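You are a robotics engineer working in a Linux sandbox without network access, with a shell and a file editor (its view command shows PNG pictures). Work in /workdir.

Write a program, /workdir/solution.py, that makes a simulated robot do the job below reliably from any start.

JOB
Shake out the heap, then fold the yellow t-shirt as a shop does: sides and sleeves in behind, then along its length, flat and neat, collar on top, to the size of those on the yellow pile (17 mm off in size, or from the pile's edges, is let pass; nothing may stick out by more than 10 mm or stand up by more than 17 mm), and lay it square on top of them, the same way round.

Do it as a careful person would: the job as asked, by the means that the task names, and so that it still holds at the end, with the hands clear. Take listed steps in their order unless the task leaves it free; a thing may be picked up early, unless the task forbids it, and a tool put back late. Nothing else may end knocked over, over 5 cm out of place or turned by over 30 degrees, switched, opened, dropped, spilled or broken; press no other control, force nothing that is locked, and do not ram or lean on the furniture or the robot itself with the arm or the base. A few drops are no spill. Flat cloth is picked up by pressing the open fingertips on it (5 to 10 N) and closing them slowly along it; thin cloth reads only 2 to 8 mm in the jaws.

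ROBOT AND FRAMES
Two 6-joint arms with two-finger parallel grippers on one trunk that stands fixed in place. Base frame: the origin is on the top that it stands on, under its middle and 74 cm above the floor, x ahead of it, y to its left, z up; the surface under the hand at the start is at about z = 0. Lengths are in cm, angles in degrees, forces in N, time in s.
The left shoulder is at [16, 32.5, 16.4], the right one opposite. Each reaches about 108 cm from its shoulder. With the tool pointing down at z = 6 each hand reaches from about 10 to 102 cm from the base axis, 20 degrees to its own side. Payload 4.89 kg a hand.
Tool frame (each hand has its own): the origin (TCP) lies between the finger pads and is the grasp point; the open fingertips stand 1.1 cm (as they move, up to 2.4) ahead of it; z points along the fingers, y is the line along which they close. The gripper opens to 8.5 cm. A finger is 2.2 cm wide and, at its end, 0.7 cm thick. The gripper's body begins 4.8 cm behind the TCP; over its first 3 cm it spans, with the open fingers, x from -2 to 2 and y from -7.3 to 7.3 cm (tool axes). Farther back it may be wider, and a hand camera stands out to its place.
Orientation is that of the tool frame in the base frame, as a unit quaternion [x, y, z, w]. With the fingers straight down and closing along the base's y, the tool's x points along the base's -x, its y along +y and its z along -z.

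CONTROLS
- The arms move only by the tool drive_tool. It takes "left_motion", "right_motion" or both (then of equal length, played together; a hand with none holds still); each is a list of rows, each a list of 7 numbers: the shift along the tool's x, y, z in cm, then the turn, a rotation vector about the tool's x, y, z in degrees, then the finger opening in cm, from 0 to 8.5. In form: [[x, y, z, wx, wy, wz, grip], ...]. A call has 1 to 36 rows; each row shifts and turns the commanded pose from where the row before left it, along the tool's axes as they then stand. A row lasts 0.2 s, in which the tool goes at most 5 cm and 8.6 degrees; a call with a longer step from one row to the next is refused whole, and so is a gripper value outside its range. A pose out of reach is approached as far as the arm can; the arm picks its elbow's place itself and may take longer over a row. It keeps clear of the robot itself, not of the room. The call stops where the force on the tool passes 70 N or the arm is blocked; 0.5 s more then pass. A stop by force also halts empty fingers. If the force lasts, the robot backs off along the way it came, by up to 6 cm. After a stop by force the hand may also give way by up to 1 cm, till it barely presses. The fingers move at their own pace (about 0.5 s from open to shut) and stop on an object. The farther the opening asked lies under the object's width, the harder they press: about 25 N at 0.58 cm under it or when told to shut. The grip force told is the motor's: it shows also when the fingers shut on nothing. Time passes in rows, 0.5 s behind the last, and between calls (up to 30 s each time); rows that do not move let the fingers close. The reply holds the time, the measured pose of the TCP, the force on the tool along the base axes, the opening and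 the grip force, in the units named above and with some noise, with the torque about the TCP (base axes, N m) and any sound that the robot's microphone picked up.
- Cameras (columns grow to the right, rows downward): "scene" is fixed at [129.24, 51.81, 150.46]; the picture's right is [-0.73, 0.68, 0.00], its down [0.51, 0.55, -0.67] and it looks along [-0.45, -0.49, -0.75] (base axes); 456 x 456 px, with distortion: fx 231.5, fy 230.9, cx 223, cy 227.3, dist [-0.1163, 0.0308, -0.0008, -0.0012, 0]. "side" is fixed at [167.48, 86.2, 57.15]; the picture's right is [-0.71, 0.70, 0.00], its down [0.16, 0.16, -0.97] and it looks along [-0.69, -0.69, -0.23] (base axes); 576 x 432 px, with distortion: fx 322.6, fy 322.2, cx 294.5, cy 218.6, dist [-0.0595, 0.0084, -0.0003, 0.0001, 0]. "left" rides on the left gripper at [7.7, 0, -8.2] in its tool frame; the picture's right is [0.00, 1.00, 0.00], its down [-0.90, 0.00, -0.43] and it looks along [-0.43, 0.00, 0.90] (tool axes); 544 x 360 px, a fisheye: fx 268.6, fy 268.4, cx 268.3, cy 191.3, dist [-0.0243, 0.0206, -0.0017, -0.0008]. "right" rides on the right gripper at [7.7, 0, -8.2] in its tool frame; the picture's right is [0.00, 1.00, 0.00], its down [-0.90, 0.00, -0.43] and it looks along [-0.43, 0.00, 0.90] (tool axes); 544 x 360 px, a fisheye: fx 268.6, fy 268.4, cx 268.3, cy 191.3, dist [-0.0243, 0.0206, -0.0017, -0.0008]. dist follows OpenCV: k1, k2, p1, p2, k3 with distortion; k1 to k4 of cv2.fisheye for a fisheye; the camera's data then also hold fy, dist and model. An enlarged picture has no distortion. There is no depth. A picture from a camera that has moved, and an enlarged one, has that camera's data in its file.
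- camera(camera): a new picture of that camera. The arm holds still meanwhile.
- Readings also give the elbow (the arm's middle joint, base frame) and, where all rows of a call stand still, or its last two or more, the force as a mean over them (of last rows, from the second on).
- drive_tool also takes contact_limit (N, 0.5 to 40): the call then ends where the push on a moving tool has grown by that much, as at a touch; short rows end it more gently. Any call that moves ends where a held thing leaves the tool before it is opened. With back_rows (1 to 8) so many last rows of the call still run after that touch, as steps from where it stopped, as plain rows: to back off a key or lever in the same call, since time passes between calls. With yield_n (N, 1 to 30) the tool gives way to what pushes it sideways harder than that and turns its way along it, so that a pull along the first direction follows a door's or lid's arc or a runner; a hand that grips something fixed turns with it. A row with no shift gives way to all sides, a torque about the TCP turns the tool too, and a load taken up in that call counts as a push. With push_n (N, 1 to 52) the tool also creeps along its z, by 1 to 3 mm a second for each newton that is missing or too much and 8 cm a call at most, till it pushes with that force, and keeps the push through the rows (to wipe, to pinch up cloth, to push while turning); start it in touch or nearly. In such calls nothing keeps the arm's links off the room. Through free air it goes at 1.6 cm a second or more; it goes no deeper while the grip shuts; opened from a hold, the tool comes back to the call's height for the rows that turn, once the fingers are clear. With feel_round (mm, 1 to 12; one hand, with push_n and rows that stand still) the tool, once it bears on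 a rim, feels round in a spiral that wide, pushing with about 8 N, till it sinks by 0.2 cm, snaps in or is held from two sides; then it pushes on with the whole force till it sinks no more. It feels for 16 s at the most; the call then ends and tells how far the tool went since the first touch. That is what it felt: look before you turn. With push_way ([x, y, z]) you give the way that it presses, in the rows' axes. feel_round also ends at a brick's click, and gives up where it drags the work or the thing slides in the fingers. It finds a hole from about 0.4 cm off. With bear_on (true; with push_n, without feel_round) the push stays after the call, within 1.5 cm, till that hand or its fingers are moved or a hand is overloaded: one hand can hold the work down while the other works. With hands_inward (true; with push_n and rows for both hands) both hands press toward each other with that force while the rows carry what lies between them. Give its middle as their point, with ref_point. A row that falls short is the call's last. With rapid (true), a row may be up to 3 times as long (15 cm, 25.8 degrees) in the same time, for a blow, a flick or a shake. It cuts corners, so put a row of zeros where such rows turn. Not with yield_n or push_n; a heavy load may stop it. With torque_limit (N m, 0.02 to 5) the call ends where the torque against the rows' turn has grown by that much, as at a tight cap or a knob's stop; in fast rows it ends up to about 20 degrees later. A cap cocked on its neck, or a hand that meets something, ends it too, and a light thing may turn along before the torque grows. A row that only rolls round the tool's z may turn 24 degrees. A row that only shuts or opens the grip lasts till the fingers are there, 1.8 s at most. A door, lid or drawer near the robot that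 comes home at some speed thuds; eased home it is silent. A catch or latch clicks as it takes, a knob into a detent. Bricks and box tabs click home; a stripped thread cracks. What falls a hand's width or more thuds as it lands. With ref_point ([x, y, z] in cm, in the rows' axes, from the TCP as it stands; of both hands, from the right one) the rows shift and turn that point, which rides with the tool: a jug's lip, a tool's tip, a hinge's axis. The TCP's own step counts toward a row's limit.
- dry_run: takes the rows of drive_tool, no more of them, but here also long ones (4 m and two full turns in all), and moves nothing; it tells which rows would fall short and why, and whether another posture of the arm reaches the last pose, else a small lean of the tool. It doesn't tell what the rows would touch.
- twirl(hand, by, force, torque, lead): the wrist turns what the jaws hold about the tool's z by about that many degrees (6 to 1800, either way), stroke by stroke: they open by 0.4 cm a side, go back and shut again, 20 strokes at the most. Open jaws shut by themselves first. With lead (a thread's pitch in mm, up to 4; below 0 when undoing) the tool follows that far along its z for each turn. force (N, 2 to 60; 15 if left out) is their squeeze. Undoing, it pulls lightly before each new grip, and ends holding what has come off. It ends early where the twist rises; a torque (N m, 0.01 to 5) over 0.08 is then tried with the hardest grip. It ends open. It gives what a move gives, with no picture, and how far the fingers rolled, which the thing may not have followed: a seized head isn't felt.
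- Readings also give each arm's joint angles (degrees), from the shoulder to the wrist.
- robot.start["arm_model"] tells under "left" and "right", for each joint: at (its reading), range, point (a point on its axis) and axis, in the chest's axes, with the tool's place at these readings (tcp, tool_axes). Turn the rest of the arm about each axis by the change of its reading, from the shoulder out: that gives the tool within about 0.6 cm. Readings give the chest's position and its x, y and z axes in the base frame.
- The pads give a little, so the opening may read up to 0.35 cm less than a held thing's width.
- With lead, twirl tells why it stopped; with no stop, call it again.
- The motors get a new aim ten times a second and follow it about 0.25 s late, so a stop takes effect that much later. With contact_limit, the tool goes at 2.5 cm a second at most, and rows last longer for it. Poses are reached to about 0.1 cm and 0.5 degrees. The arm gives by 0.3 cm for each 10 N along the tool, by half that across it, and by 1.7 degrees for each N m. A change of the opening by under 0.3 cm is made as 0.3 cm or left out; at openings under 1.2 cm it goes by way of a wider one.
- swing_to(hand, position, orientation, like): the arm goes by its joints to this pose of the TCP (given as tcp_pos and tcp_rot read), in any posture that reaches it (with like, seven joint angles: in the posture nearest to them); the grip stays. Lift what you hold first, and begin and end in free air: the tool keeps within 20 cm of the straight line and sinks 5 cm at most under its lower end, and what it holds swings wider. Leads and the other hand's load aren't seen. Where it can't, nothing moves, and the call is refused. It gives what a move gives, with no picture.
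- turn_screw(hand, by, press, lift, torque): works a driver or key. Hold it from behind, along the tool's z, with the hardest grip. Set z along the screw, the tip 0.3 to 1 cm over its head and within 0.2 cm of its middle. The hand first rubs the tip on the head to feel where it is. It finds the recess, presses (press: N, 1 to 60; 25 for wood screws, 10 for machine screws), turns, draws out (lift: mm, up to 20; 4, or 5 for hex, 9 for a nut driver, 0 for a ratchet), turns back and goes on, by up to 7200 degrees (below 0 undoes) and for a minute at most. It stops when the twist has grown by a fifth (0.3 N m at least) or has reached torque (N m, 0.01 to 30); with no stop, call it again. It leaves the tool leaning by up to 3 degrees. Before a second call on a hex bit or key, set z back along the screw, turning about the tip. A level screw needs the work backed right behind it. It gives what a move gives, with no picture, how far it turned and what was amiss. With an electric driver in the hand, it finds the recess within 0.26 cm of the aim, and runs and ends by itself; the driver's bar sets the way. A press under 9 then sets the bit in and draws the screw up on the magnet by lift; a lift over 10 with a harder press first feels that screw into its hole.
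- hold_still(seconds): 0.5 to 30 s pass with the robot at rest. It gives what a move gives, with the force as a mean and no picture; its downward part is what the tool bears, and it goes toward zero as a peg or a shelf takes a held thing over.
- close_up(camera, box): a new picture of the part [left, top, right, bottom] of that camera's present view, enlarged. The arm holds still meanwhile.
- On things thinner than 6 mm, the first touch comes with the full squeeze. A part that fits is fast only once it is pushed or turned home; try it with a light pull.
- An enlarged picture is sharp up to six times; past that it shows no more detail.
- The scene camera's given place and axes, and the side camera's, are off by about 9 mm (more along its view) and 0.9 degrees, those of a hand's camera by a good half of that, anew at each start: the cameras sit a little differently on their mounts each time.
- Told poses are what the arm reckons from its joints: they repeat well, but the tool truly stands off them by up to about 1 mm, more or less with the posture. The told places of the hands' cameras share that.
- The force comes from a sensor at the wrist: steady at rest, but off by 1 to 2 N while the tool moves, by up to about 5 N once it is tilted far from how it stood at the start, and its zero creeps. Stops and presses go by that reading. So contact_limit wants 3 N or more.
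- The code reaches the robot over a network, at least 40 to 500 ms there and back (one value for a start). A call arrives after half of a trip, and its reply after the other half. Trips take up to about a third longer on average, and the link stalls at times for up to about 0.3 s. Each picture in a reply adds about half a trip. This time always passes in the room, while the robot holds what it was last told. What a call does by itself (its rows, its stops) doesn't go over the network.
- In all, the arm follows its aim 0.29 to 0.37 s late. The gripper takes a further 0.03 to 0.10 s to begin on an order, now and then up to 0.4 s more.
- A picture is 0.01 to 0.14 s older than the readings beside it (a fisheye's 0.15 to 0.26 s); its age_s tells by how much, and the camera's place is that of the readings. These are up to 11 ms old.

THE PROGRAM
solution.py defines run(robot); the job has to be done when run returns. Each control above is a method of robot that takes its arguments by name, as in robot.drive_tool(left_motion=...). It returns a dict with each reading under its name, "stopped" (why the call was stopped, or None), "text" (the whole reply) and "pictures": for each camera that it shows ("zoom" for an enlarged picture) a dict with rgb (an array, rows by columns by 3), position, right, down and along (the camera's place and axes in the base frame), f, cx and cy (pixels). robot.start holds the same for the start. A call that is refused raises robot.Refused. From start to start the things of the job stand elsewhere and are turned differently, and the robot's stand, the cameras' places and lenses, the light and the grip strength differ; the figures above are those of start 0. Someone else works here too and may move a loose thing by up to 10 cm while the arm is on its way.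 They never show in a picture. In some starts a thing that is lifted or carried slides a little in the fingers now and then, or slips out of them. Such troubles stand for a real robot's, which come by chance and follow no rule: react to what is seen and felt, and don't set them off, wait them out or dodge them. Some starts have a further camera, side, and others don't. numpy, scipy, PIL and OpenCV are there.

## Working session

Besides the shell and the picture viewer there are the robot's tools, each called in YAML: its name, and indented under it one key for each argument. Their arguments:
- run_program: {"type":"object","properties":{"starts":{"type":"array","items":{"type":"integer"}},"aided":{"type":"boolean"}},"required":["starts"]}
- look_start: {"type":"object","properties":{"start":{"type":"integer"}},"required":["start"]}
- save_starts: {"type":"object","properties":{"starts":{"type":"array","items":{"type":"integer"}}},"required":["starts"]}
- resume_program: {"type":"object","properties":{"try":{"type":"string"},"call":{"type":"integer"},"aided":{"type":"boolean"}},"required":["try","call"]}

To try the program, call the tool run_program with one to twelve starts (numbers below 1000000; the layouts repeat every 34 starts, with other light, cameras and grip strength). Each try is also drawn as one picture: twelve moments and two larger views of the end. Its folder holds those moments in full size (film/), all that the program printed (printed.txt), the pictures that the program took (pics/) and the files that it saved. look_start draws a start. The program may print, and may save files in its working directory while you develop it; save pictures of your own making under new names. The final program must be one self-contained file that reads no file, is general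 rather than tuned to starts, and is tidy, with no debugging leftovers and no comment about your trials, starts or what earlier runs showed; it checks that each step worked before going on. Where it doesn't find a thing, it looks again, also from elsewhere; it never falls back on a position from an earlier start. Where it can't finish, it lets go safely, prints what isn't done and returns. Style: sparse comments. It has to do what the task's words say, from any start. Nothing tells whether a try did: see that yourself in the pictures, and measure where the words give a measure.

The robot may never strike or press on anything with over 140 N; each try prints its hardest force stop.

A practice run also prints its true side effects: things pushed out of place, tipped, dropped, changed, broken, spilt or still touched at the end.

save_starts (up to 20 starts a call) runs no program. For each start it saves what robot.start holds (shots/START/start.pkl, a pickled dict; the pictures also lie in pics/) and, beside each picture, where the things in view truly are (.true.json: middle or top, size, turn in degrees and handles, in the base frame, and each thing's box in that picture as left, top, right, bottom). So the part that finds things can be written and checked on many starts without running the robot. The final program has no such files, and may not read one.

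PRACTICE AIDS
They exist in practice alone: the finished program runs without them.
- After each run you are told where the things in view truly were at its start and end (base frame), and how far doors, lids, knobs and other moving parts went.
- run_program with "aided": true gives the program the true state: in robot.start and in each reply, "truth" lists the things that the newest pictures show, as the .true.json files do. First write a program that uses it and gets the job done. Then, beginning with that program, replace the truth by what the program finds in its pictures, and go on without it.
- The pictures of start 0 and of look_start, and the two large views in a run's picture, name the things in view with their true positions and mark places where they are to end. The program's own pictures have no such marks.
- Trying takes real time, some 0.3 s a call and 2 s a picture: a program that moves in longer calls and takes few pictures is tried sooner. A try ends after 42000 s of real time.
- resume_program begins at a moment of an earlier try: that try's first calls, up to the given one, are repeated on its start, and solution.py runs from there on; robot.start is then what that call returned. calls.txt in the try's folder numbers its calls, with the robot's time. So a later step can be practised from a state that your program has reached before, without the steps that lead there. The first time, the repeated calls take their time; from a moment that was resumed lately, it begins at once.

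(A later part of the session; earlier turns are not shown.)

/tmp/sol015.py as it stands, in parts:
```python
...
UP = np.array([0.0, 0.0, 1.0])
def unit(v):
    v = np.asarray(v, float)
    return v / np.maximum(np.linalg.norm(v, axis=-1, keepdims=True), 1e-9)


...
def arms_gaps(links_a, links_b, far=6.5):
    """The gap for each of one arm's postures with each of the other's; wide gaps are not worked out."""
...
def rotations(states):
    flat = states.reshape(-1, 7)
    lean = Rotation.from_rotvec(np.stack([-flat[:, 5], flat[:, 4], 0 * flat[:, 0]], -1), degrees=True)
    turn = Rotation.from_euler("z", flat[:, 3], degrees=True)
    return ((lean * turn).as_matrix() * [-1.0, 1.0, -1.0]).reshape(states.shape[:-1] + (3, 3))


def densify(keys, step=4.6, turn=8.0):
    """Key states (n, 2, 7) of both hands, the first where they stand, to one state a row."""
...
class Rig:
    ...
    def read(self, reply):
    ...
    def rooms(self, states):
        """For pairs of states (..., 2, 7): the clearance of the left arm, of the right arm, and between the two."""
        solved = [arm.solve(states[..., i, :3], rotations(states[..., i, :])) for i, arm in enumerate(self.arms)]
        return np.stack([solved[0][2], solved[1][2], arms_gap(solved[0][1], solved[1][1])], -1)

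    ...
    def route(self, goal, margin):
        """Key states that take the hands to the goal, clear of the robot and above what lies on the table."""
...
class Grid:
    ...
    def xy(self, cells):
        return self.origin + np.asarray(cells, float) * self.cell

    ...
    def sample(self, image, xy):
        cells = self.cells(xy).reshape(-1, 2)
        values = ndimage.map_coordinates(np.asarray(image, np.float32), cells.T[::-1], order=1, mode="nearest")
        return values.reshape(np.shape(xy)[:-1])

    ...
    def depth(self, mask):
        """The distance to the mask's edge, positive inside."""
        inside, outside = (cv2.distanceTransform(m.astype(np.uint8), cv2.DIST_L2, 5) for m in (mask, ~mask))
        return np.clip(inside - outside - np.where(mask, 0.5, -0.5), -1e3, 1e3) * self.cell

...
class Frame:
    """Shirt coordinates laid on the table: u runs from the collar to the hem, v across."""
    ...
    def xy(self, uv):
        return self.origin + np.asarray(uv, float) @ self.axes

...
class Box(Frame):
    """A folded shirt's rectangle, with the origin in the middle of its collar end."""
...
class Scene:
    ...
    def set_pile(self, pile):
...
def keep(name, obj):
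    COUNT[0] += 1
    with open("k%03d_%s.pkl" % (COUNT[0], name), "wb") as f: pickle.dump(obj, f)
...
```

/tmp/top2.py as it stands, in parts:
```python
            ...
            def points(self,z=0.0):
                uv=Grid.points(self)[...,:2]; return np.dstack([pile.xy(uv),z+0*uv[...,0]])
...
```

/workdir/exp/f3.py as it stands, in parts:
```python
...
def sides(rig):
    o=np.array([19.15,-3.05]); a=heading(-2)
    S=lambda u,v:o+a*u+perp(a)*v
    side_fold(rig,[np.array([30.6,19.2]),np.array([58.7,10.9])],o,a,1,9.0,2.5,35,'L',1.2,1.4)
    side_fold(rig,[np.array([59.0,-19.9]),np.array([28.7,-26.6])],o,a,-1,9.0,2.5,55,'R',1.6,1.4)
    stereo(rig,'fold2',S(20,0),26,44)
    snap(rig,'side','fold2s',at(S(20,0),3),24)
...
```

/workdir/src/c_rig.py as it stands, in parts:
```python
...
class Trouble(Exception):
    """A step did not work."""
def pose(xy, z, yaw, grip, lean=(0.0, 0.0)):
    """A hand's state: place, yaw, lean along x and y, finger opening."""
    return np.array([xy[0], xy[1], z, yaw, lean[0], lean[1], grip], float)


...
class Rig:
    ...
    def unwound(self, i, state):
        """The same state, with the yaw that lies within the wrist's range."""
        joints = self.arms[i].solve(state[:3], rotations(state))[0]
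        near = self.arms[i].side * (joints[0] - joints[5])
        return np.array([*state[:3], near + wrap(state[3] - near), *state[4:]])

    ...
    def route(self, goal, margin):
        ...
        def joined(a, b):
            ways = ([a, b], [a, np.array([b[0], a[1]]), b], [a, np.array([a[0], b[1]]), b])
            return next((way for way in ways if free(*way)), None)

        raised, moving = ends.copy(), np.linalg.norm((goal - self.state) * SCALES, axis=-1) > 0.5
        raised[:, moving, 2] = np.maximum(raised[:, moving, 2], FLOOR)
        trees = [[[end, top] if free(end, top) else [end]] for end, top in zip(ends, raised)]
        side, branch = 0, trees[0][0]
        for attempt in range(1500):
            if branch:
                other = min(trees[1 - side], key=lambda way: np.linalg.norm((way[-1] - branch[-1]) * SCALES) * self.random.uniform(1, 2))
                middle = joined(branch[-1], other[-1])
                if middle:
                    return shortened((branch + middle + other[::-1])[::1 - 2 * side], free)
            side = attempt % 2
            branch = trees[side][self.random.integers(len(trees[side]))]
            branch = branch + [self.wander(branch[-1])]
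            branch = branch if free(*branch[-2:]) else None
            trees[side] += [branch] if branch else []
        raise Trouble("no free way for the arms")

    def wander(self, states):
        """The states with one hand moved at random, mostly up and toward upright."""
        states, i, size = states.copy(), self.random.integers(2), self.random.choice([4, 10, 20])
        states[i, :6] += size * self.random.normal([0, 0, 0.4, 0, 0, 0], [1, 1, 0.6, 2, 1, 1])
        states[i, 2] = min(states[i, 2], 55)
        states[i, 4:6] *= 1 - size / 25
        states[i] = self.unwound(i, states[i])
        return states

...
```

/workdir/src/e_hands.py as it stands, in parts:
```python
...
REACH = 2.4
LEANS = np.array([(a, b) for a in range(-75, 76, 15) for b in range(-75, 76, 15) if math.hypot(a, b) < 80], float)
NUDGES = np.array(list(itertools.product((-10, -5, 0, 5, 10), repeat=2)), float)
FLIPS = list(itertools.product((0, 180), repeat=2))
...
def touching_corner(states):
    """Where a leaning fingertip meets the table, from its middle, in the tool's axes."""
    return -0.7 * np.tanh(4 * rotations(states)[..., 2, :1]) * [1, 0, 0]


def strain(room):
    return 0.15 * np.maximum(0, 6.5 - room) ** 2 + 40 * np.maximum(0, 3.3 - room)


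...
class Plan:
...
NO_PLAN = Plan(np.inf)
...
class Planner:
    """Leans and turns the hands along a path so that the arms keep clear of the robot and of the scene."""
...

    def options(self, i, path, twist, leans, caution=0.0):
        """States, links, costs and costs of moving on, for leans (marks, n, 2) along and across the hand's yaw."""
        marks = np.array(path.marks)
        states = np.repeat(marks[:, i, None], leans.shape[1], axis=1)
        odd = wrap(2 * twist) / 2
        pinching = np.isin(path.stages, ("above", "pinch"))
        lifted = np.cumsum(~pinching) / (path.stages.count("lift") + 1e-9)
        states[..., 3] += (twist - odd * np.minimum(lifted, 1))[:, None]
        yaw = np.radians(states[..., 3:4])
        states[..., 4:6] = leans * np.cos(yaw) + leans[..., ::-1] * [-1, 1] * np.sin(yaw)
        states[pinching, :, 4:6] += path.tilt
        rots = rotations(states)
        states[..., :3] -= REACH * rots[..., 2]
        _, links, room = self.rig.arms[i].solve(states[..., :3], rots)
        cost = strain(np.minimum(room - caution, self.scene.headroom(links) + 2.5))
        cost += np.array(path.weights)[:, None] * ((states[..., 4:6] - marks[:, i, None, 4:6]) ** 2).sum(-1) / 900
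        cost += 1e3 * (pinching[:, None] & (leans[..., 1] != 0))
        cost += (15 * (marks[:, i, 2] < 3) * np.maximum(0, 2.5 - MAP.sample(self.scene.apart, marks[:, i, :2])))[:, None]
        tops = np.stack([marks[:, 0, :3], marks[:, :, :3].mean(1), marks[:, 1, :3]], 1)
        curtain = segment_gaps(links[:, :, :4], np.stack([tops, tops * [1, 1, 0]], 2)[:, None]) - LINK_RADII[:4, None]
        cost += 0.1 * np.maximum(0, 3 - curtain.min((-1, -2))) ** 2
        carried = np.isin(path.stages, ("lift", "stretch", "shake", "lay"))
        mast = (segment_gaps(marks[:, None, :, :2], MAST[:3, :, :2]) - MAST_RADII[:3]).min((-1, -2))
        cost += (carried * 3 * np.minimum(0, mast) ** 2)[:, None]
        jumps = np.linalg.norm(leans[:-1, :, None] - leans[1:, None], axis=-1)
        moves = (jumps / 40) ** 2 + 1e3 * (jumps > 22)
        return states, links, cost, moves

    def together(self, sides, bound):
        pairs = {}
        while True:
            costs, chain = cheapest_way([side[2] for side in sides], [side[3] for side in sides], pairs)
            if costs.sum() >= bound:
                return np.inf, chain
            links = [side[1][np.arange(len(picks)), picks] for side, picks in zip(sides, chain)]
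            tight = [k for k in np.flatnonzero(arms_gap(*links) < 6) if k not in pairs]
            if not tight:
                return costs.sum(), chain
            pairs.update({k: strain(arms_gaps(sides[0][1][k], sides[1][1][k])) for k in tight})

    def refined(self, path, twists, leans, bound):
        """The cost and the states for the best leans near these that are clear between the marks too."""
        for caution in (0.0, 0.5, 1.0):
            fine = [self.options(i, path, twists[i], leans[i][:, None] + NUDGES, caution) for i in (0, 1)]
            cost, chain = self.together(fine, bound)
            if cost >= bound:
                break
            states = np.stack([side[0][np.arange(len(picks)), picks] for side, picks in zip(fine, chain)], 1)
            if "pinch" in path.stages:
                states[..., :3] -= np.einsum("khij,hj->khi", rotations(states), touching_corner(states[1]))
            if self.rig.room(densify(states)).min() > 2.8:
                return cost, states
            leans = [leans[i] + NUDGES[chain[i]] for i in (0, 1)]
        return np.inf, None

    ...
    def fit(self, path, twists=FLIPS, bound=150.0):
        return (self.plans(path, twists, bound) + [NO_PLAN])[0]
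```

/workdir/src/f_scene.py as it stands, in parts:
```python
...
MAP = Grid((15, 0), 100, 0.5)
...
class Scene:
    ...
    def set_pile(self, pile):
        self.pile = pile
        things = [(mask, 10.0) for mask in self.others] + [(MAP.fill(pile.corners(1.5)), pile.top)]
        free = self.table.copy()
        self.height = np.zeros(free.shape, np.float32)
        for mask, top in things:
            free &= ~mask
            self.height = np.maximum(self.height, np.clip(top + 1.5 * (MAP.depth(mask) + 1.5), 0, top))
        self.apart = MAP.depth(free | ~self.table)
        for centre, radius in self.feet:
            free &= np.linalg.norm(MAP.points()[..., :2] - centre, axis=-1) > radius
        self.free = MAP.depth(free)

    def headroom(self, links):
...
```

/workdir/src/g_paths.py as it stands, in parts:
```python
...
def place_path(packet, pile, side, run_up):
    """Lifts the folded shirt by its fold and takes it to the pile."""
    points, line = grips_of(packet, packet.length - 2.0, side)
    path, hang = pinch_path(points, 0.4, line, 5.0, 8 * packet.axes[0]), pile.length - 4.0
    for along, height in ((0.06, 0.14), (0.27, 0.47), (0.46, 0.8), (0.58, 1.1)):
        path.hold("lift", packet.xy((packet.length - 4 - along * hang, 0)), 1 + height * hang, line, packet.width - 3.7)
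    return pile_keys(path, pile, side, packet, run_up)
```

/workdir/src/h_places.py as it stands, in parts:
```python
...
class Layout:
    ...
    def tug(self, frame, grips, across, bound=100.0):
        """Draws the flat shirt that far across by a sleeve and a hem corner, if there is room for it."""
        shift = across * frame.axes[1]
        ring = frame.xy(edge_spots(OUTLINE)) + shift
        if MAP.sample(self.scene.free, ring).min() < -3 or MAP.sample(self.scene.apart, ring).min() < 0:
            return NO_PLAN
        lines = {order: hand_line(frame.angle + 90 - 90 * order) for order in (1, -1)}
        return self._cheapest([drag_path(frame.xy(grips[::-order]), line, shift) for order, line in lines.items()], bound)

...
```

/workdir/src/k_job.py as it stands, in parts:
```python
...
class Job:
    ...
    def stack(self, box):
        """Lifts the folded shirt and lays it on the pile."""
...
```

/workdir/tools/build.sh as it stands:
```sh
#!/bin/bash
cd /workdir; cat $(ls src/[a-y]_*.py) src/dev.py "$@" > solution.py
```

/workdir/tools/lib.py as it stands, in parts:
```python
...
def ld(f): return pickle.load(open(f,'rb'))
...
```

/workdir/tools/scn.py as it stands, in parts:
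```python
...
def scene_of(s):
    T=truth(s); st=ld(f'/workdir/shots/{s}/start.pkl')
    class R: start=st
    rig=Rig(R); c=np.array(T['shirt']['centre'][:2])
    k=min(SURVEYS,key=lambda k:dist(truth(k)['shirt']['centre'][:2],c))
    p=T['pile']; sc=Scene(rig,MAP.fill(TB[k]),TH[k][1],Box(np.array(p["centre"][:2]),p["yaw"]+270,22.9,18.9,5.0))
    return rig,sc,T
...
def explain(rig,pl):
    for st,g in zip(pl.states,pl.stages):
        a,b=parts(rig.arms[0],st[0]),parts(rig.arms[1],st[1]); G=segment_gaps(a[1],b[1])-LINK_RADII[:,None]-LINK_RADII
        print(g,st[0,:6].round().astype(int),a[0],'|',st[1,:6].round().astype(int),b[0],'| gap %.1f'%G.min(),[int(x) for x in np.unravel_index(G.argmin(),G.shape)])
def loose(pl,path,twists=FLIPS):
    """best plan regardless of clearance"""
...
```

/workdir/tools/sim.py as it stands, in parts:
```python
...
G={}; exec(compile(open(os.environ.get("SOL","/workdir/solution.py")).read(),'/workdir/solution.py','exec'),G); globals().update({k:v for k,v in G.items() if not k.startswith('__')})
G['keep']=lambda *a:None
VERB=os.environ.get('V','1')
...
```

```bash
cd /workdir; cat > /tmp/d25b.py <<'E'
exec(open('/workdir/tools/scn.py').read())
rig,sc,T=scene_of(25); P=Box(*ld('/tmp/p25.pkl')); sc.set_pile(P); pl=Planner(rig,sc)
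F=Frame((15.5,-2.5),0); pk=Box(F.xy((11,0)),0,22,18.9)
path=place_path(pk,P,1,6); p=loose(pl,path); print(p.cost,p.twists); explain(rig,p); print(rig.rooms(densify(p.states)).round(1).T)
E
OMP_NUM_THREADS=1 python /tmp/d25b.py 2>&1 | cut -c1-250
```

```text
28.066727012855175 (180, 0)
above [36  6  9 90  8 15] r18.2 j[ 25   5 128 132  73 114] own2-6 19.8 hand 19.7 mast1-2 20.1 | [ 36 -11   9  90   8 -10] r12.9 j[ 21   2 130 127  78 -69] own2-6 19.0 hand 12.9 mast1-2 19.8 | gap 6.8 [8, 7]
pinch [36  6  3 90  8 15] r16.5 j[ 25  13 131 143  73 114] own2-6 18.4 hand 19.7 mast1-2 20.1 | [ 36 -11   3  90   8 -10] r12.9 j[ 21  10 133 139  78 -69] own2-6 17.4 hand 12.9 mast1-2 19.8 | gap 6.8 [8, 7]
lift [32  6  6 90  0 15] r13.5 j[ 29   4 137 149  77 120] own2-6 15.5 hand 19.3 mast1-9 18.0 | [ 32 -11   6  90   0 -10] r12.3 j[ 25   0 139 144  81 -64] own2-6 14.3 hand 12.3 mast1-9 19.6 | gap 6.5 [8, 7]
lift [28  6 12 90  0 15] r14.0 j[ 32  -8 136 137  77 123] own2-6 16.0 hand 19.3 mast1-9 15.6 | [ 28 -11  12  90   0 -10] r12.3 j[ 28 -13 138 130  81 -61] own2-6 15.1 hand 12.3 mast1-9 17.4 | gap 6.5 [8, 7]
lift [25  6 18 90  0 15] r15.8 j[ 36 -17 132 124  78 127] own2-6 17.8 hand 19.3 mast1-9 15.8 | [ 25 -11  19  90   0 -10] r12.3 j[ 32 -22 134 117  81 -58] own2-6 17.2 hand 12.3 mast1-9 17.6 | gap 6.5 [8, 7]
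lift [23  6 24 90  0 15] r17.9 j[ 38 -23 127 114  78 129] own2-6 20.2 hand 19.2 mast1-10 17.4 | [ 23 -11  24  90   0 -10] r12.3 j[ 34 -27 128 106  82 -56] own1-8 19.2 hand 12.3 mast1-10 19.0 | gap 6.5 [8, 7]
lift [27 -2 26 94 -1 15] r18.3 j[ 44  -8 115 118  80 138] own2-6 24.4 hand 18.8 mast1-9 21.4 | [ 28 -19  26  94   1 -10] r12.6 j[ 14 -33 127  96  80 -80] own1-9 17.2 hand 12.6 mast1-2 19.3 | gap 6.5 [8, 7]
lift [ 31 -11  27  97  -2  15] r14.8 j[ 47   5 102 118  81 145] own2-6 27.3 hand 18.3 mast2-3 21.9 | [ 33 -27  27  97   1 -10] r13.6 j[  -5  -32  124   90   80 -102] own1-9 17.2 hand 13.7 mast2-3 17.2 | gap 6.5 [8, 7]
lift [ 36 -19  27 101  -3  15] r11.7 j[ 50  17  86 116  83 152] own2-6 28.2 hand 17.8 mast2-3 17.7 | [ 39 -35  27 101   2 -10] r14.4 j[ -18  -25  119   89   81 -119] own1-9 20.5 hand 14.8 mast2-3 13.9 | gap 6.5 [8, 7]
lift [ 40 -27  28 104  -4  15] r9.1 j[ 52  30  67 110  84 157] own2-6 28.1 hand 17.3 mast2-3 14.6 | [ 44 -43  28 104   2 -10] r15.7 j[ -27  -16  112   90   83 -132] own2-6 25.1 hand 15.7 mast2-3 18.2 | gap 6.5 [8, 7]
lift [ 45 -35  28 108  -1  21] r6.9 j[ 51  43  47 107  78 161] own2-6 28.1 hand 18.1 mast2-3 14.3 | [ 50 -51  28 108   3 -10] r15.8 j[ -33   -5  103   90   84 -141] own2-6 27.0 hand 15.8 mast1-2 22.5 | gap 7.7 [8, 7]
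lay [ 42 -36  23 108   5  17] r6.5 j[ 53  46  47 104  76 162] own2-6 28.0 hand 18.5 mast2-3 13.6 | [ 47 -52  23 108   8  -8] r15.0 j[ -34   -5  110   94   88 -142] own2-6 25.7 hand 15.0 mast1-2 22.7 | gap 6.5 [8, 7]
lay [ 36 -39  19 108  16  16] r5.8 j[ 55  50  45  98  68 163] own2-6 28.0 hand 19.7 mast2-2 12.4 | [ 40 -54  19 108  14 -11] r13.1 j[ -41   -7  117   92   91 -149] own2-6 23.9 hand 14.5 mast1-2 24.0 | gap 6.4 [8, 7]
lay [ 30 -41  14 108  30  20] r6.1 j[ 55  52  51 102  54 163] own2-6 28.0 hand 21.7 mast2-2 12.0 | [ 34 -56  15 108  24  -8] r12.7 j[ -43   -6  123   95  100 -149] own1-10 21.1 hand 12.7 mast1-2 24.6 | gap 6.4 [8, 7]
lay [ 25 -42  11 108  36  17] r5.8 j[ 58  57  47  98  50 163] own2-6 28.0 hand 22.2 mast2-2 10.4 | [ 30 -57  11 108  32   0] r10.6 j[ -43   -5  131  101  111 -146] own1-9 18.7 hand 10.6 mast1-2 24.4 | gap 4.1 [8, 7]
lay [ 23 -43   9 108  43  14] r5.1 j[ 59  62  41  90  47 162] own2-6 28.0 hand 22.7 mast2-2 9.3 | [ 27 -58   9 108  43  -2] r9.5 j[ -43    3  130   98  116 -143] own0-10 17.4 hand 9.5 mast1-2 24.5 | gap 3.6 [9, 1]
open [ 20 -44   9 108  52  17] r5.0 j[ 59  63  40  86  37 157] own2-6 28.0 hand 23.8 mast2-2 9.2 | [ 25 -59   9 108  57   3] r7.7 j[ -41    9  128   89  125 -132] own0-10 16.0 hand 7.7 mast1-2 24.0 | gap 3.4 [9, 1]
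rise [ 20 -44  14 108  51  22] r6.7 j[ 58  57  47  92  36 160] own2-6 28.0 hand 23.9 mast2-2 10.0 | [ 25 -59  14 108  60   9] r7.1 j[ -37    5  125   78  129 -126] own0-10 16.0 hand 7.1 mast1-2 23.3 | gap 3.3 [10, 1]
[[17.2 16.5 14.9 13.5 13.6 14.  14.8 15.8 17.1 17.9 19.1 19.  18.3 17.1 15.9 14.8 13.7 12.7 11.7 10.8  9.9  9.1  8.4  7.7  6.9  6.8  6.5  6.1  5.8  5.9  6.1  5.9  5.8  6.   5.1  5.1  5.   5.9  6.7]
 [12.9 12.9 12.6 12.3 12.3 12.3 12.3 12.3 12.3 12.3 12.3 12.4 12.6 12.8 13.  13.6 14.1 14.4 14.4 15.1 15.4 15.7 15.9 15.8 15.8 15.4 15.  14.8 13.1 13.  12.7 11.7 10.6 10.1  9.5  8.6  7.7  7.4  7.1]
 [ 6.8  6.8  6.6  6.5  6.5  6.5  6.5  6.5  6.5  6.5  6.5  6.5  6.5  6.5  6.5  6.5  6.5  6.5  6.5  6.5  6.5  6.5  6.9  7.3  7.7  7.1  6.5  6.5  6.4  6.4  6.4  5.1  4.1  3.8  3.6  3.6  3.4  3.6  3.3]]
```

```bash
cd /workdir; cat > /tmp/d25b.py <<'E'
exec(open('/workdir/tools/scn.py').read())
rig,sc,T=scene_of(25); P=Box(*ld('/tmp/p25.pkl')); sc.set_pile(P); pl=Planner(rig,sc)
F=Frame((15.5,-2.5),0)
for ln in (21,21.9,22,22.4):
    pk=Box(F.xy((ln/2,0)),0,ln,P.width)
    path=place_path(pk,P,1,6); print(ln,pl.fit(path,bound=300).cost,loose(pl,path).cost)
    coarse=np.broadcast_to(LEANS,(len(path.marks),*LEANS.shape))
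    for pair in FLIPS:
        cost,chain=pl.together([pl.options(i,path,pair[i],coarse) for i in (0,1)],1e9); print('  ',pair,cost,pl.refined(path,pair,LEANS[chain],300)[0])
E
OMP_NUM_THREADS=1 python /tmp/d25b.py 2>&1 | cut -c1-250
```

```text
21 27.106938013110074 25.693541529596242
   (0, 0) 152.5166894421602 inf
   (0, 180) 262.10429789645946 inf
   (180, 0) 42.36746096362529 26.806938013110074
   (180, 180) 200.78153158097965 inf
21.9 inf 27.880918102261948
   (0, 0) 183.37506674881303 inf
   (0, 180) 300.8258784611986 inf
   (180, 0) 49.48753066656051 inf
   (180, 180) 227.72921394013252 inf
22 inf 27.987555282057752
   (0, 0) 187.47269997852257 inf
   (0, 180) 302.71724654398173 inf
   (180, 0) 51.01838388747765 inf
   (180, 180) 231.19814218930895 inf
22.4 inf 28.475677103278894
   (0, 0) 205.07432261935014 inf
   (0, 180) 310.28674577131324 inf
   (180, 0) 57.14885274932478 inf
   (180, 180) 244.44437954233746 inf
```

```bash
cd /workdir; python - <<'E'
def sub(f,a,b):
    s=open(f).read(); assert s.count(a)==1,(f,a,s.count(a)); open(f,'w').write(s.replace(a,b))
sub('src/e_hands.py','def together(self, sides, bound):','def together(self, sides, bound, caution=0.0):')
sub('src/e_hands.py','strain(arms_gaps(sides[0][1][k], sides[1][1][k]))','strain(arms_gaps(sides[0][1][k], sides[1][1][k]) - caution)')
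sub('src/e_hands.py','cost, chain = self.together(fine, bound)','cost, chain = self.together(fine, bound, caution)')
E
cat >> /tmp/d25b.py <<'E'
    cost,chain=pl.together([pl.options(i,path,(180,0)[i],coarse) for i in (0,1)],1e9); leans=LEANS[chain]
    for caution in (0,.5,1):
        fine=[pl.options(i,path,(180,0)[i],leans[i][:,None]+NUDGES,caution) for i in (0,1)]; cost,chain=pl.together(fine,1e9,caution)
        st=np.stack([side[0][np.arange(len(p)),p] for side,p in zip(fine,chain)],1); print(cost,rig.rooms(st)[-4:,2],rig.rooms(densify(st)).min(0))
        st[..., :3] -= np.einsum("khij,hj->khi", rotations(st), touching_corner(st[1])); print('   ',rig.rooms(densify(st)).min(0), touching_corner(st[1])[:,0])
        leans=[leans[i]+NUDGES[chain[i]] for i in (0,1)]
E
OMP_NUM_THREADS=1 python /tmp/d25b.py 2>&1 | cut -c1-250
```

```text
21 inf 25.693541529596242
   (0, 0) 152.5166894421602 inf
   (0, 180) 262.10429789645946 inf
   (180, 0) 42.36746096362529 inf
   (180, 180) 200.78153158097965 inf
25.693541529596242 [4.91 3.58 3.5  3.47] [4.94 7.47 3.47]
    [4.41 7.52 2.78] [-0.54  0.42]
29.550730870460008 [5.04 3.98 3.81 3.84] [4.94 6.93 3.81]
    [4.41 7.02 2.76] [-0.54  0.54]
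63.80593365037414 [5.04 4.5  3.81 4.11] [4.84 6.16 3.81]
    [4.31 6.18 2.76] [-0.54  0.54]
21.9 inf 27.880918102261948
   (0, 0) 183.37506674881303 inf
   (0, 180) 300.8258784611986 inf
   (180, 0) 49.48753066656051 inf
   (180, 180) 227.72921394013252 inf
27.880918102261948 [4.1  3.65 3.49 3.34] [5.01 7.07 3.34]
    [4.47 7.13 2.72] [-0.54  0.42]
45.74940167610345 [4.82 3.96 3.49 3.79] [4.16 5.94 3.44]
    [4.12 5.93 2.53] [-0.54  0.54]
91.45016188358234 [4.82 4.56 3.81 3.79] [4.75 6.14 3.79]
    [4.22 6.16 2.75] [-0.54  0.54]
22 inf 27.987555282057752
   (0, 0) 187.47269997852257 inf
   (0, 180) 302.71724654398173 inf
   (180, 0) 51.01838388747765 inf
   (180, 180) 231.19814218930895 inf
27.987555282057752 [4.1  3.61 3.45 3.3 ] [5.02 7.06 3.3 ]
    [4.48 7.12 2.72] [-0.54  0.42]
46.67863997490304 [4.78 3.96 3.81 3.77] [4.13 5.94 3.55]
    [4.08 5.93 2.49] [-0.54  0.54]
92.96933299043879 [4.78 4.52 3.81 3.75] [4.76 6.14 3.75]
    [4.23 6.16 2.75] [-0.54  0.54]
22.4 inf 28.475677103278894
   (0, 0) 205.07432261935014 inf
   (0, 180) 310.28674577131324 inf
   (180, 0) 57.14885274932478 inf
   (180, 180) 244.44437954233746 inf
28.475677103278894 [4.63 3.46 3.31 3.32] [5.04 6.65 3.26]
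    [4.51 6.71 2.64] [-0.54  0.42]
57.275686459256974 [4.63 3.89 3.69 3.63] [4.   5.94 3.48]
    [3.96 5.93 2.49] [-0.54  0.54]
103.68011572501541 [4.94 4.37 3.69 3.61] [4.8  6.13 3.61]
    [4.26 6.15 2.75] [-0.54  0.54]
```

```bash
cd /workdir; python - <<'E'
def sub(f,a,b):
    s=open(f).read(); assert s.count(a)==1,(f,a,s.count(a)); open(f,'w').write(s.replace(a,b))
sub('src/e_hands.py','def options(self, i, path, twist, leans, caution=0.0):','def options(self, i, path, twist, leans, caution=0.0, corner=0.0):')
sub('src/e_hands.py','        states[..., :3] -= REACH * rots[..., 2]\n','        states[..., :3] -= rots @ (REACH * UP + corner)\n')
sub('src/e_hands.py','''        for caution in (0.0, 0.5, 1.0):
            fine = [self.options(i, path, twists[i], leans[i][:, None] + NUDGES, caution) for i in (0, 1)]
''','''        corners = np.zeros((2, 3))
        for caution in (0.0, 0.2, 0.9):
            fine = [self.options(i, path, twists[i], leans[i][:, None] + NUDGES, caution, corners[i]) for i in (0, 1)]
''')
sub('src/e_hands.py','''touching_corner(states[1]))
''','''touching_corner(states[1]) - corners)
                corners = touching_corner(states[1])
''')
E
tools/build.sh exp/v16.py; export OMP_NUM_THREADS=1; (python tools/sim.py 25 4 0 > /tmp/o1.txt 2>&1 &) ; python tools/sim.py 1 9 7 > /tmp/o2.txt 2>&1; sleep 30;  grep -hE "^==|tug|squaring|pat|layout|AGAIN|TROUB|Error|plan" /tmp/o1.txt /tmp/o2.txt | cut -c1-200
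```

```text
== start 25
layout {1: (np.float64(28.445883955862737), 6.0, 0.0), -1: (inf, 3.0, 0.0)} {1: [([54.0, -17.0], -15, np.float64(17.0)), ([42.0, -26.0], -75, np.float64(26.6)), ([54.0, -10.0], -15, np.float64(29.5))]
plan tips 10.8 (0, 0) lay [ 35. -24.] -90 1 pinch [[[29.8, -3.3, 2.4, -59.3, -5.1, 8.6, 0.0], [39.2, -19.1, 2.4, 120.7, 5.1, -8.6, 0.0]]]
plan hem 49.3 (0, 0) lay [ 54. -17.] -15 1 pinch [[[49.0, 8.3, 2.5, -180.0, -20.0, -0.0, 0.0], [20.8, 8.3, 2.4, 0.0, -10.0, 0.0, 0.0]]]
plan hem 17.6 (0, 0) lay [ 54. -17.] -15 1 pinch [[[58.4, -3.5, 2.4, -105.1, 2.6, 9.7, 0.0], [51.0, -30.9, 2.4, 74.9, -2.6, -9.7, 0.0]]]
tug -62.19490672304922 7
   FAKE tugged 7.0
   FAKE tugged -7.0
squaring inf
pat inf [19.3  4.8]
== end 25 done clock 264 awake 49 minroom 2.8 cpu 112
== start 4
layout {1: (np.float64(11.433738995981658), 6.0, 0.0), -1: (np.float64(6.394558186060619), 6.0, 0.0)} {1: [([59.0, 17.0], 30, np.float64(27.9)), ([20.0, -21.0], -105, np.float64(37.7))], -1: [([25.0, 
plan tips 20.5 (240, 270) lay [11.  3.] 165 -1 pinch [[[14.3, 26.7, 2.5, 135.5, 17.8, -17.5, 0.0], [9.8, 9.1, 2.5, 345.5, 24.2, -6.3, 0.0]]]
plan hem 28.1 (0, 0) lay [59. 17.] 30 1 pinch [[[46.6, 8.4, 2.4, -105.1, 2.6, 9.7, 0.0], [39.2, -19.0, 2.4, 74.9, -2.6, -9.7, 0.0]]]
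tug inf -7
squaring 11.4202230451984
AGAIN no free way for the arms
TROUBLE the shirt cannot be taken off the pile
== end 4 done clock 264 awake 39 minroom 3.8 cpu 143
== start 0
layout {1: (np.float64(9.47536131401907), 6.0, 0.0), -1: (np.float64(3.570810921793387), 6.0, 0.0)} {1: [([59.0, 17.0], 30, np.float64(27.3)), ([49.0, 7.0], 30, np.float64(80.3)), ([54.0, 12.0], 30, n
plan tips 44.8 (180, 90) lay [28. 20.] 90 1 pinch [[[9.4, 9.1, 2.4, 256.0, 0.0, 0.0, 0.0], [14.8, 26.5, 2.3, 346.0, 38.8, -9.7, 0.0]]]
plan hem 28.1 (0, 0) lay [59. 17.] 30 1 pinch [[[41.3, -13.3, 2.4, -180.0, 10.0, 0.0, 0.0], [12.9, -13.3, 2.4, 0.0, 0.0, 0.0, 0.0]]]
tug inf -7
squaring inf
pat 0.015555555555555541 [18.1 -6.7]
== end 0 done clock 217 awake 42 minroom 3.2 cpu 104
== start 1
layout {1: (np.float64(11.577969842391305), 6.0, 0.0), -1: (np.float64(0.5737419941790931), 6.0, 0.0)} {1: [([23.0, -19.0], -120, np.float64(24.5)), ([47.0, 5.0], 30, np.float64(57.0))], -1: [([25.0, 
plan tips 37.0 (90, 150) lay [33. 16.] 75 -1 pinch [[[15.1, 26.7, 2.2, -13.9, 43.7, -10.8, 0.0], [9.6, 9.2, 2.4, 226.1, 0.0, 0.0, 0.0]]]
plan hem 51.4 (0, 0) lay [ 25. -19.] -120 -1 pinch [[[38.2, -19.1, 2.4, -195.0, 9.7, -2.6, 0.0], [10.6, -11.7, 2.4, -15.0, 4.8, -1.3, 0.0]]]
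plan hem 27.6 (180, 180) lay [ 23. -19.] -120 1 pinch [[[37.4, -27.4, 2.4, -30.0, 8.7, -5.0, 0.0], [12.8, -13.2, 2.4, 150.0, -8.7, 5.0, 0.0]]]
tug -58.14420639109582 -7
   FAKE tugged -7.0
   FAKE tugged 7.0
squaring 0.022222222222222223
pat 0.015555555555555555 [18.8 -6.4]
== end 1 done clock 286 awake 53 minroom 3.0 cpu 104
== start 9
layout {1: (np.float64(7.623826522634628), 6.0, 0.0), -1: (np.float64(37.84898710401513), 6.0, 0.0)} {1: [([64.0, -5.0], 0, np.float64(6.2)), ([59.0, -5.0], -15, np.float64(7.3)), ([52.0, -5.0], -30, 
plan tips 5.4 (0, 0) lay [ 43. -21.] -75 1 pinch [[[39.9, -3.2, 2.4, -59.3, -5.1, 8.6, 0.0], [49.3, -19.0, 2.4, 120.7, 5.1, -8.6, 0.0]]]
plan hem 8.3 (180, 0) lay [64. -5.] 0 1 pinch [[[48.4, 14.1, 2.4, 15.1, -9.7, -2.6, 0.0], [21.0, 6.7, 2.4, 15.1, 0.0, 0.0, 0.0]]]
plan hem 6.9 (180, 0) lay [64. -5.] 0 1 pinch [[[65.4, 9.4, 2.4, 90.0, 0.0, 5.0, 0.0], [65.4, -19.0, 2.4, 90.0, -0.0, -10.0, 0.0]]]
tug -28.951025742613215 -4.5
   FAKE tugged -4.5
   FAKE tugged 4.5
squaring 0.022222222222222227
pat 0.7035644916262109 [13.1 -1.1]
== end 9 done clock 282 awake 49 minroom 3.0 cpu 105
== start 7
layout {1: (np.float64(7.7190279005356945), 6.0, 0.0), -1: (np.float64(1.5787023879130326), 6.0, 0.0)} {1: [([18.0, 21.0], 105, np.float64(41.4)), ([13.0, 27.0], 120, np.float64(49.9)), ([22.0, -17.0]
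plan tips 22.1 (180, 90) lay [35. 20.] 90 1 pinch [[[9.4, 9.4, 2.4, 255.4, 0.0, 0.0, 0.0], [14.7, 26.8, 2.4, 345.4, 33.9, -8.9, 0.0]]]
plan hem 49.1 (180, 180) lay [18. 21.] 105 1 pinch [[[20.6, -13.3, 2.4, 180.0, -10.0, 0.0, 0.0], [49.0, -13.3, 2.4, 360.0, 10.0, -0.0, 0.0]]]
plan hem 50.4 (180, 180) lay [18. 21.] 105 1 pinch [[[3.1, 18.3, 2.5, 195.1, -24.1, -6.5, 0.0], [30.9, 25.8, 2.4, 375.1, -4.8, -1.3, 0.0]]]
tug -1.6399625783696408 4.5
   FAKE tugged 4.5
   FAKE tugged -4.5
squaring 2.625823388179228
pat 0.015555555555555566 [16.9  1.9]
== end 7 done clock 306 awake 49 minroom 2.8 cpu 127
```

```bash
cd /workdir; python - <<'E'
def sub(f,a,b):
    s=open(f).read(); assert s.count(a)==1,(f,a,s.count(a)); open(f,'w').write(s.replace(a,b))
sub('src/f_scene.py','''        self.apart = MAP.depth(free | ~self.table)
        for centre, radius in self.feet:
            free &= np.linalg.norm(MAP.points()[..., :2] - centre, axis=-1) > radius
        self.free = MAP.depth(free)
''','''        for centre, radius in self.feet:
            free &= np.linalg.norm(MAP.points()[..., :2] - centre, axis=-1) > radius
        self.free, self.apart = MAP.depth(free), MAP.depth(free | ~self.table)
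''')
sub('src/h_places.py','''        if MAP.sample(self.scene.free, ring).min() < -3 or MAP.sample(self.scene.apart, ring).min() < 0:
            return NO_PLAN
''','''        if MAP.sample(self.scene.free, ring).min() < -9 or MAP.sample(self.scene.apart, ring).min() < -1:
            return NO_PLAN
''')
sub('src/c_rig.py','''        raise Trouble("no free way for the arms")''','''        keep("noway", (self.state, goal, margin))  # dev
        raise Trouble("no free way for the arms")''')
sub('tools/sim.py',"G['keep']=lambda *a:None","G['keep']=lambda n,o:pickle.dump(o,open('/tmp/noway_%d.pkl'%(time.time()%1e6),'wb')) if n=='noway' else None")
E
grep -n -B3 -A3 "no free way" runs/015_start2/log.txt | cut -c1-300; tools/build.sh exp/v16.py; export OMP_NUM_THREADS=1; (timeout 100 python tools/sim.py 12 > /tmp/o1.txt 2>&1 &) ; python tools/sim.py 4 > /tmp/o2.txt 2>&1;  grep -hE "^==|tug|squaring|pat|layout|AGAIN|TROUB|Error|plan" /tmp/o1.txt /tmp/o2.txt | cut -c1-200; ls /tmp/noway*
```

```text
20-shape [ 34.8 -10.4] area 284 cut 0.0 red []
21-hem [58.7 17.9] 223.6 miss 1.37 red side 0.0
22-plan tips 10.7 (180, 0) lay [ 35. -24.] -90 1 pinch [[[39.9, -20.3, 2.5, -58.7, 10.4, -17.1, 0.0], [28.4, -1.3, 2.5, -58.7, -13.0, 21.4, 0.0]]]
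23:AGAIN no free way for the arms
24-    13 final [[26.9, -10.5, 0.1], [34.1, -9.6, 0.1], [39.7, -19.9, 0.1], [29.3, -2.4, 0.1]] [43.2, -12.3, 0.5] 0.2 11.1 real=486
25-    14 final [[26.9, -10.5, 0.1], [34.1, -9.6, 0.1], [39.7, -19.9, 0.1], [29.3, -2.4, 0.1]] [43.2, -12.3, 0.5] 0.2 11.1 real=503
26-    15 shirt [[26.9, -10.5, 0.1], [34.1, -9.6, 0.1], [39.7, -19.9, 0.1], [29.3, -2.4, 0.1]] [43.2, -12.3, 0.5] 0.2 11.1 real=524
== start 4
layout {1: (np.float64(11.433738995981658), 6.0, 0.0), -1: (np.float64(6.394558186060619), 6.0, 0.0)} {1: [([59.0, 17.0], 30, np.float64(27.9)), ([20.0, -21.0], -105, np.float64(39.0)), ([28.0, 19.0],
plan tips 20.5 (240, 270) lay [11.  3.] 165 -1 pinch [[[14.3, 26.7, 2.5, 135.5, 17.8, -17.5, 0.0], [9.8, 9.1, 2.5, 345.5, 24.2, -6.3, 0.0]]]
plan hem 28.1 (0, 0) lay [59. 17.] 30 1 pinch [[[46.6, 8.4, 2.4, -105.1, 2.6, 9.7, 0.0], [39.2, -19.0, 2.4, 74.9, -2.6, -9.7, 0.0]]]
tug -68.47762828493877 -7
   FAKE tugged -7.0
   FAKE tugged 7.0
squaring 11.497055709477225
AGAIN no free way for the arms
TROUBLE the shirt cannot be taken off the pile
== end 4 done clock 303 awake 41 minroom 3.8 cpu 159
/tmp/noway_666313.pkl
```

```bash
cd /workdir; cat > /tmp/nw.py <<'E'
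exec(open('/workdir/tools/scn.py').read())
rig,sc,T=scene_of(4)
for f in sorted(glob.glob('/tmp/noway_*.pkl')):
    st,goal,m=ld(f); print(f); explain(rig,Plan(0,np.array([st,goal]),['a','b']))
    ok=0
    for k in range(5):
        rig.state=st.copy(); t=time.time()
        try: w=rig.route(goal,m); ok+=1; print('ok',len(w),round(time.time()-t,1))
        except Trouble: print('fail',round(time.time()-t,1))
E
OMP_NUM_THREADS=1 python /tmp/nw.py; cat /tmp/o1.txt | cut -c1-200 | head -20
```

```text
/tmp/noway_666313.pkl
a [ 28  32  40 -19  -7 -12] r7.4 j[  4 -40 110  77 102 -15] own1-10 22.9 hand 8.7 mast1-2 19.0 | [ 29 -14  30  50   0   0] r10.8 j[ 28 -22 114  92  90 -22] own1-8 24.4 hand 10.8 mast1-2 20.5 | gap 34.1 [7, 7]
b [ 22  27  12  60 -32 -56] r7.9 j[ 58  -1 140  94 143 142] own0-9 10.3 hand 7.9 mast1-7 7.3 | [ 37  52  13  60 -17 -30] r5.3 j[ 65  62  41 138  93   4] own2-6 28.5 hand 11.8 mast2-3 5.9 | gap 3.7 [5, 6]
ok 3 0.5
fail 2.9
fail 2.9
fail 2.8
ok 4 1.3
```

```bash
cd /workdir; python - <<'E'
def sub(f,a,b):
    s=open(f).read(); assert s.count(a)==1,(f,a,s.count(a)); open(f,'w').write(s.replace(a,b))
sub('src/c_rig.py','''        """The states with one hand moved at random, mostly up and toward upright."""
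        states, i, size = states.copy(), self.random.integers(2), self.random.choice([4, 10, 20])
        states[i, :6] += size * self.random.normal([0, 0, 0.4, 0, 0, 0], [1, 1, 0.6, 2, 1, 1])
''','''        """The states with one hand moved at random, mostly up, toward its own shoulder and toward upright."""
        states, i, size = states.copy(), self.random.integers(2), self.random.choice([4, 10, 20])
        home = self.arms[i].base[:2] - states[i, :2]
        drift = unit(home) * np.clip(np.linalg.norm(home) / 30 - 1, -1, 1)
        states[i, :6] += size * self.random.normal([*drift, 0.4, 0, 0, 0], [1, 1, 0.6, 2, 1, 1])
''')
sub('src/c_rig.py','range(1500)','range(4000)')
E
cat >> /tmp/nw.py <<'E'
cases={'cross':([pose((48,26),30,0,8.5),pose((48,-26),30,0,8.5)],[[39.9,-20.3,8.5,-58.7,10.4,-17.1,0],[28.4,-1.3,8.5,-58.7,-13,21.4,0]]),
 'back':([pose((48,26),30,0,8.5),pose((48,-26),30,0,8.5)],[pose((-35,35),8,240,3),pose((-30,5),8,60,3,(-15,0))])}
for n,(st,goal) in cases.items():
    st=np.array(st); goal=np.array([rig.unwound(i,np.array(g,float)) for i,g in enumerate(goal)]); print(n,rig.rooms(goal))
    for k in range(5):
        rig.state=st.copy(); t=time.time()
        try: w=rig.route(goal,3.8); print('ok',len(w),round(time.time()-t,1))
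        except Trouble: print('fail',round(time.time()-t,1))
E
OMP_NUM_THREADS=1 python /tmp/nw.py
```

```text
/tmp/noway_666313.pkl
a [ 28  32  40 -19  -7 -12] r7.4 j[  4 -40 110  77 102 -15] own1-10 22.9 hand 8.7 mast1-2 19.0 | [ 29 -14  30  50   0   0] r10.8 j[ 28 -22 114  92  90 -22] own1-8 24.4 hand 10.8 mast1-2 20.5 | gap 34.1 [7, 7]
b [ 22  27  12  60 -32 -56] r7.9 j[ 58  -1 140  94 143 142] own0-9 10.3 hand 7.9 mast1-7 7.3 | [ 37  52  13  60 -17 -30] r5.3 j[ 65  62  41 138  93   4] own2-6 28.5 hand 11.8 mast2-3 5.9 | gap 3.7 [5, 6]
fail 7.6
fail 7.3
ok 4 4.4
ok 3 2.2
ok 3 3.7
cross [10.67 13.05  4.77]
ok 4 0.6
ok 4 1.5
ok 4 0.3
ok 3 2.5
ok 4 1.6
back [ 9.24  4.37 15.73]
ok 5 2.9
ok 6 7.7
ok 3 2.1
ok 4 1.2
ok 5 2.0
```

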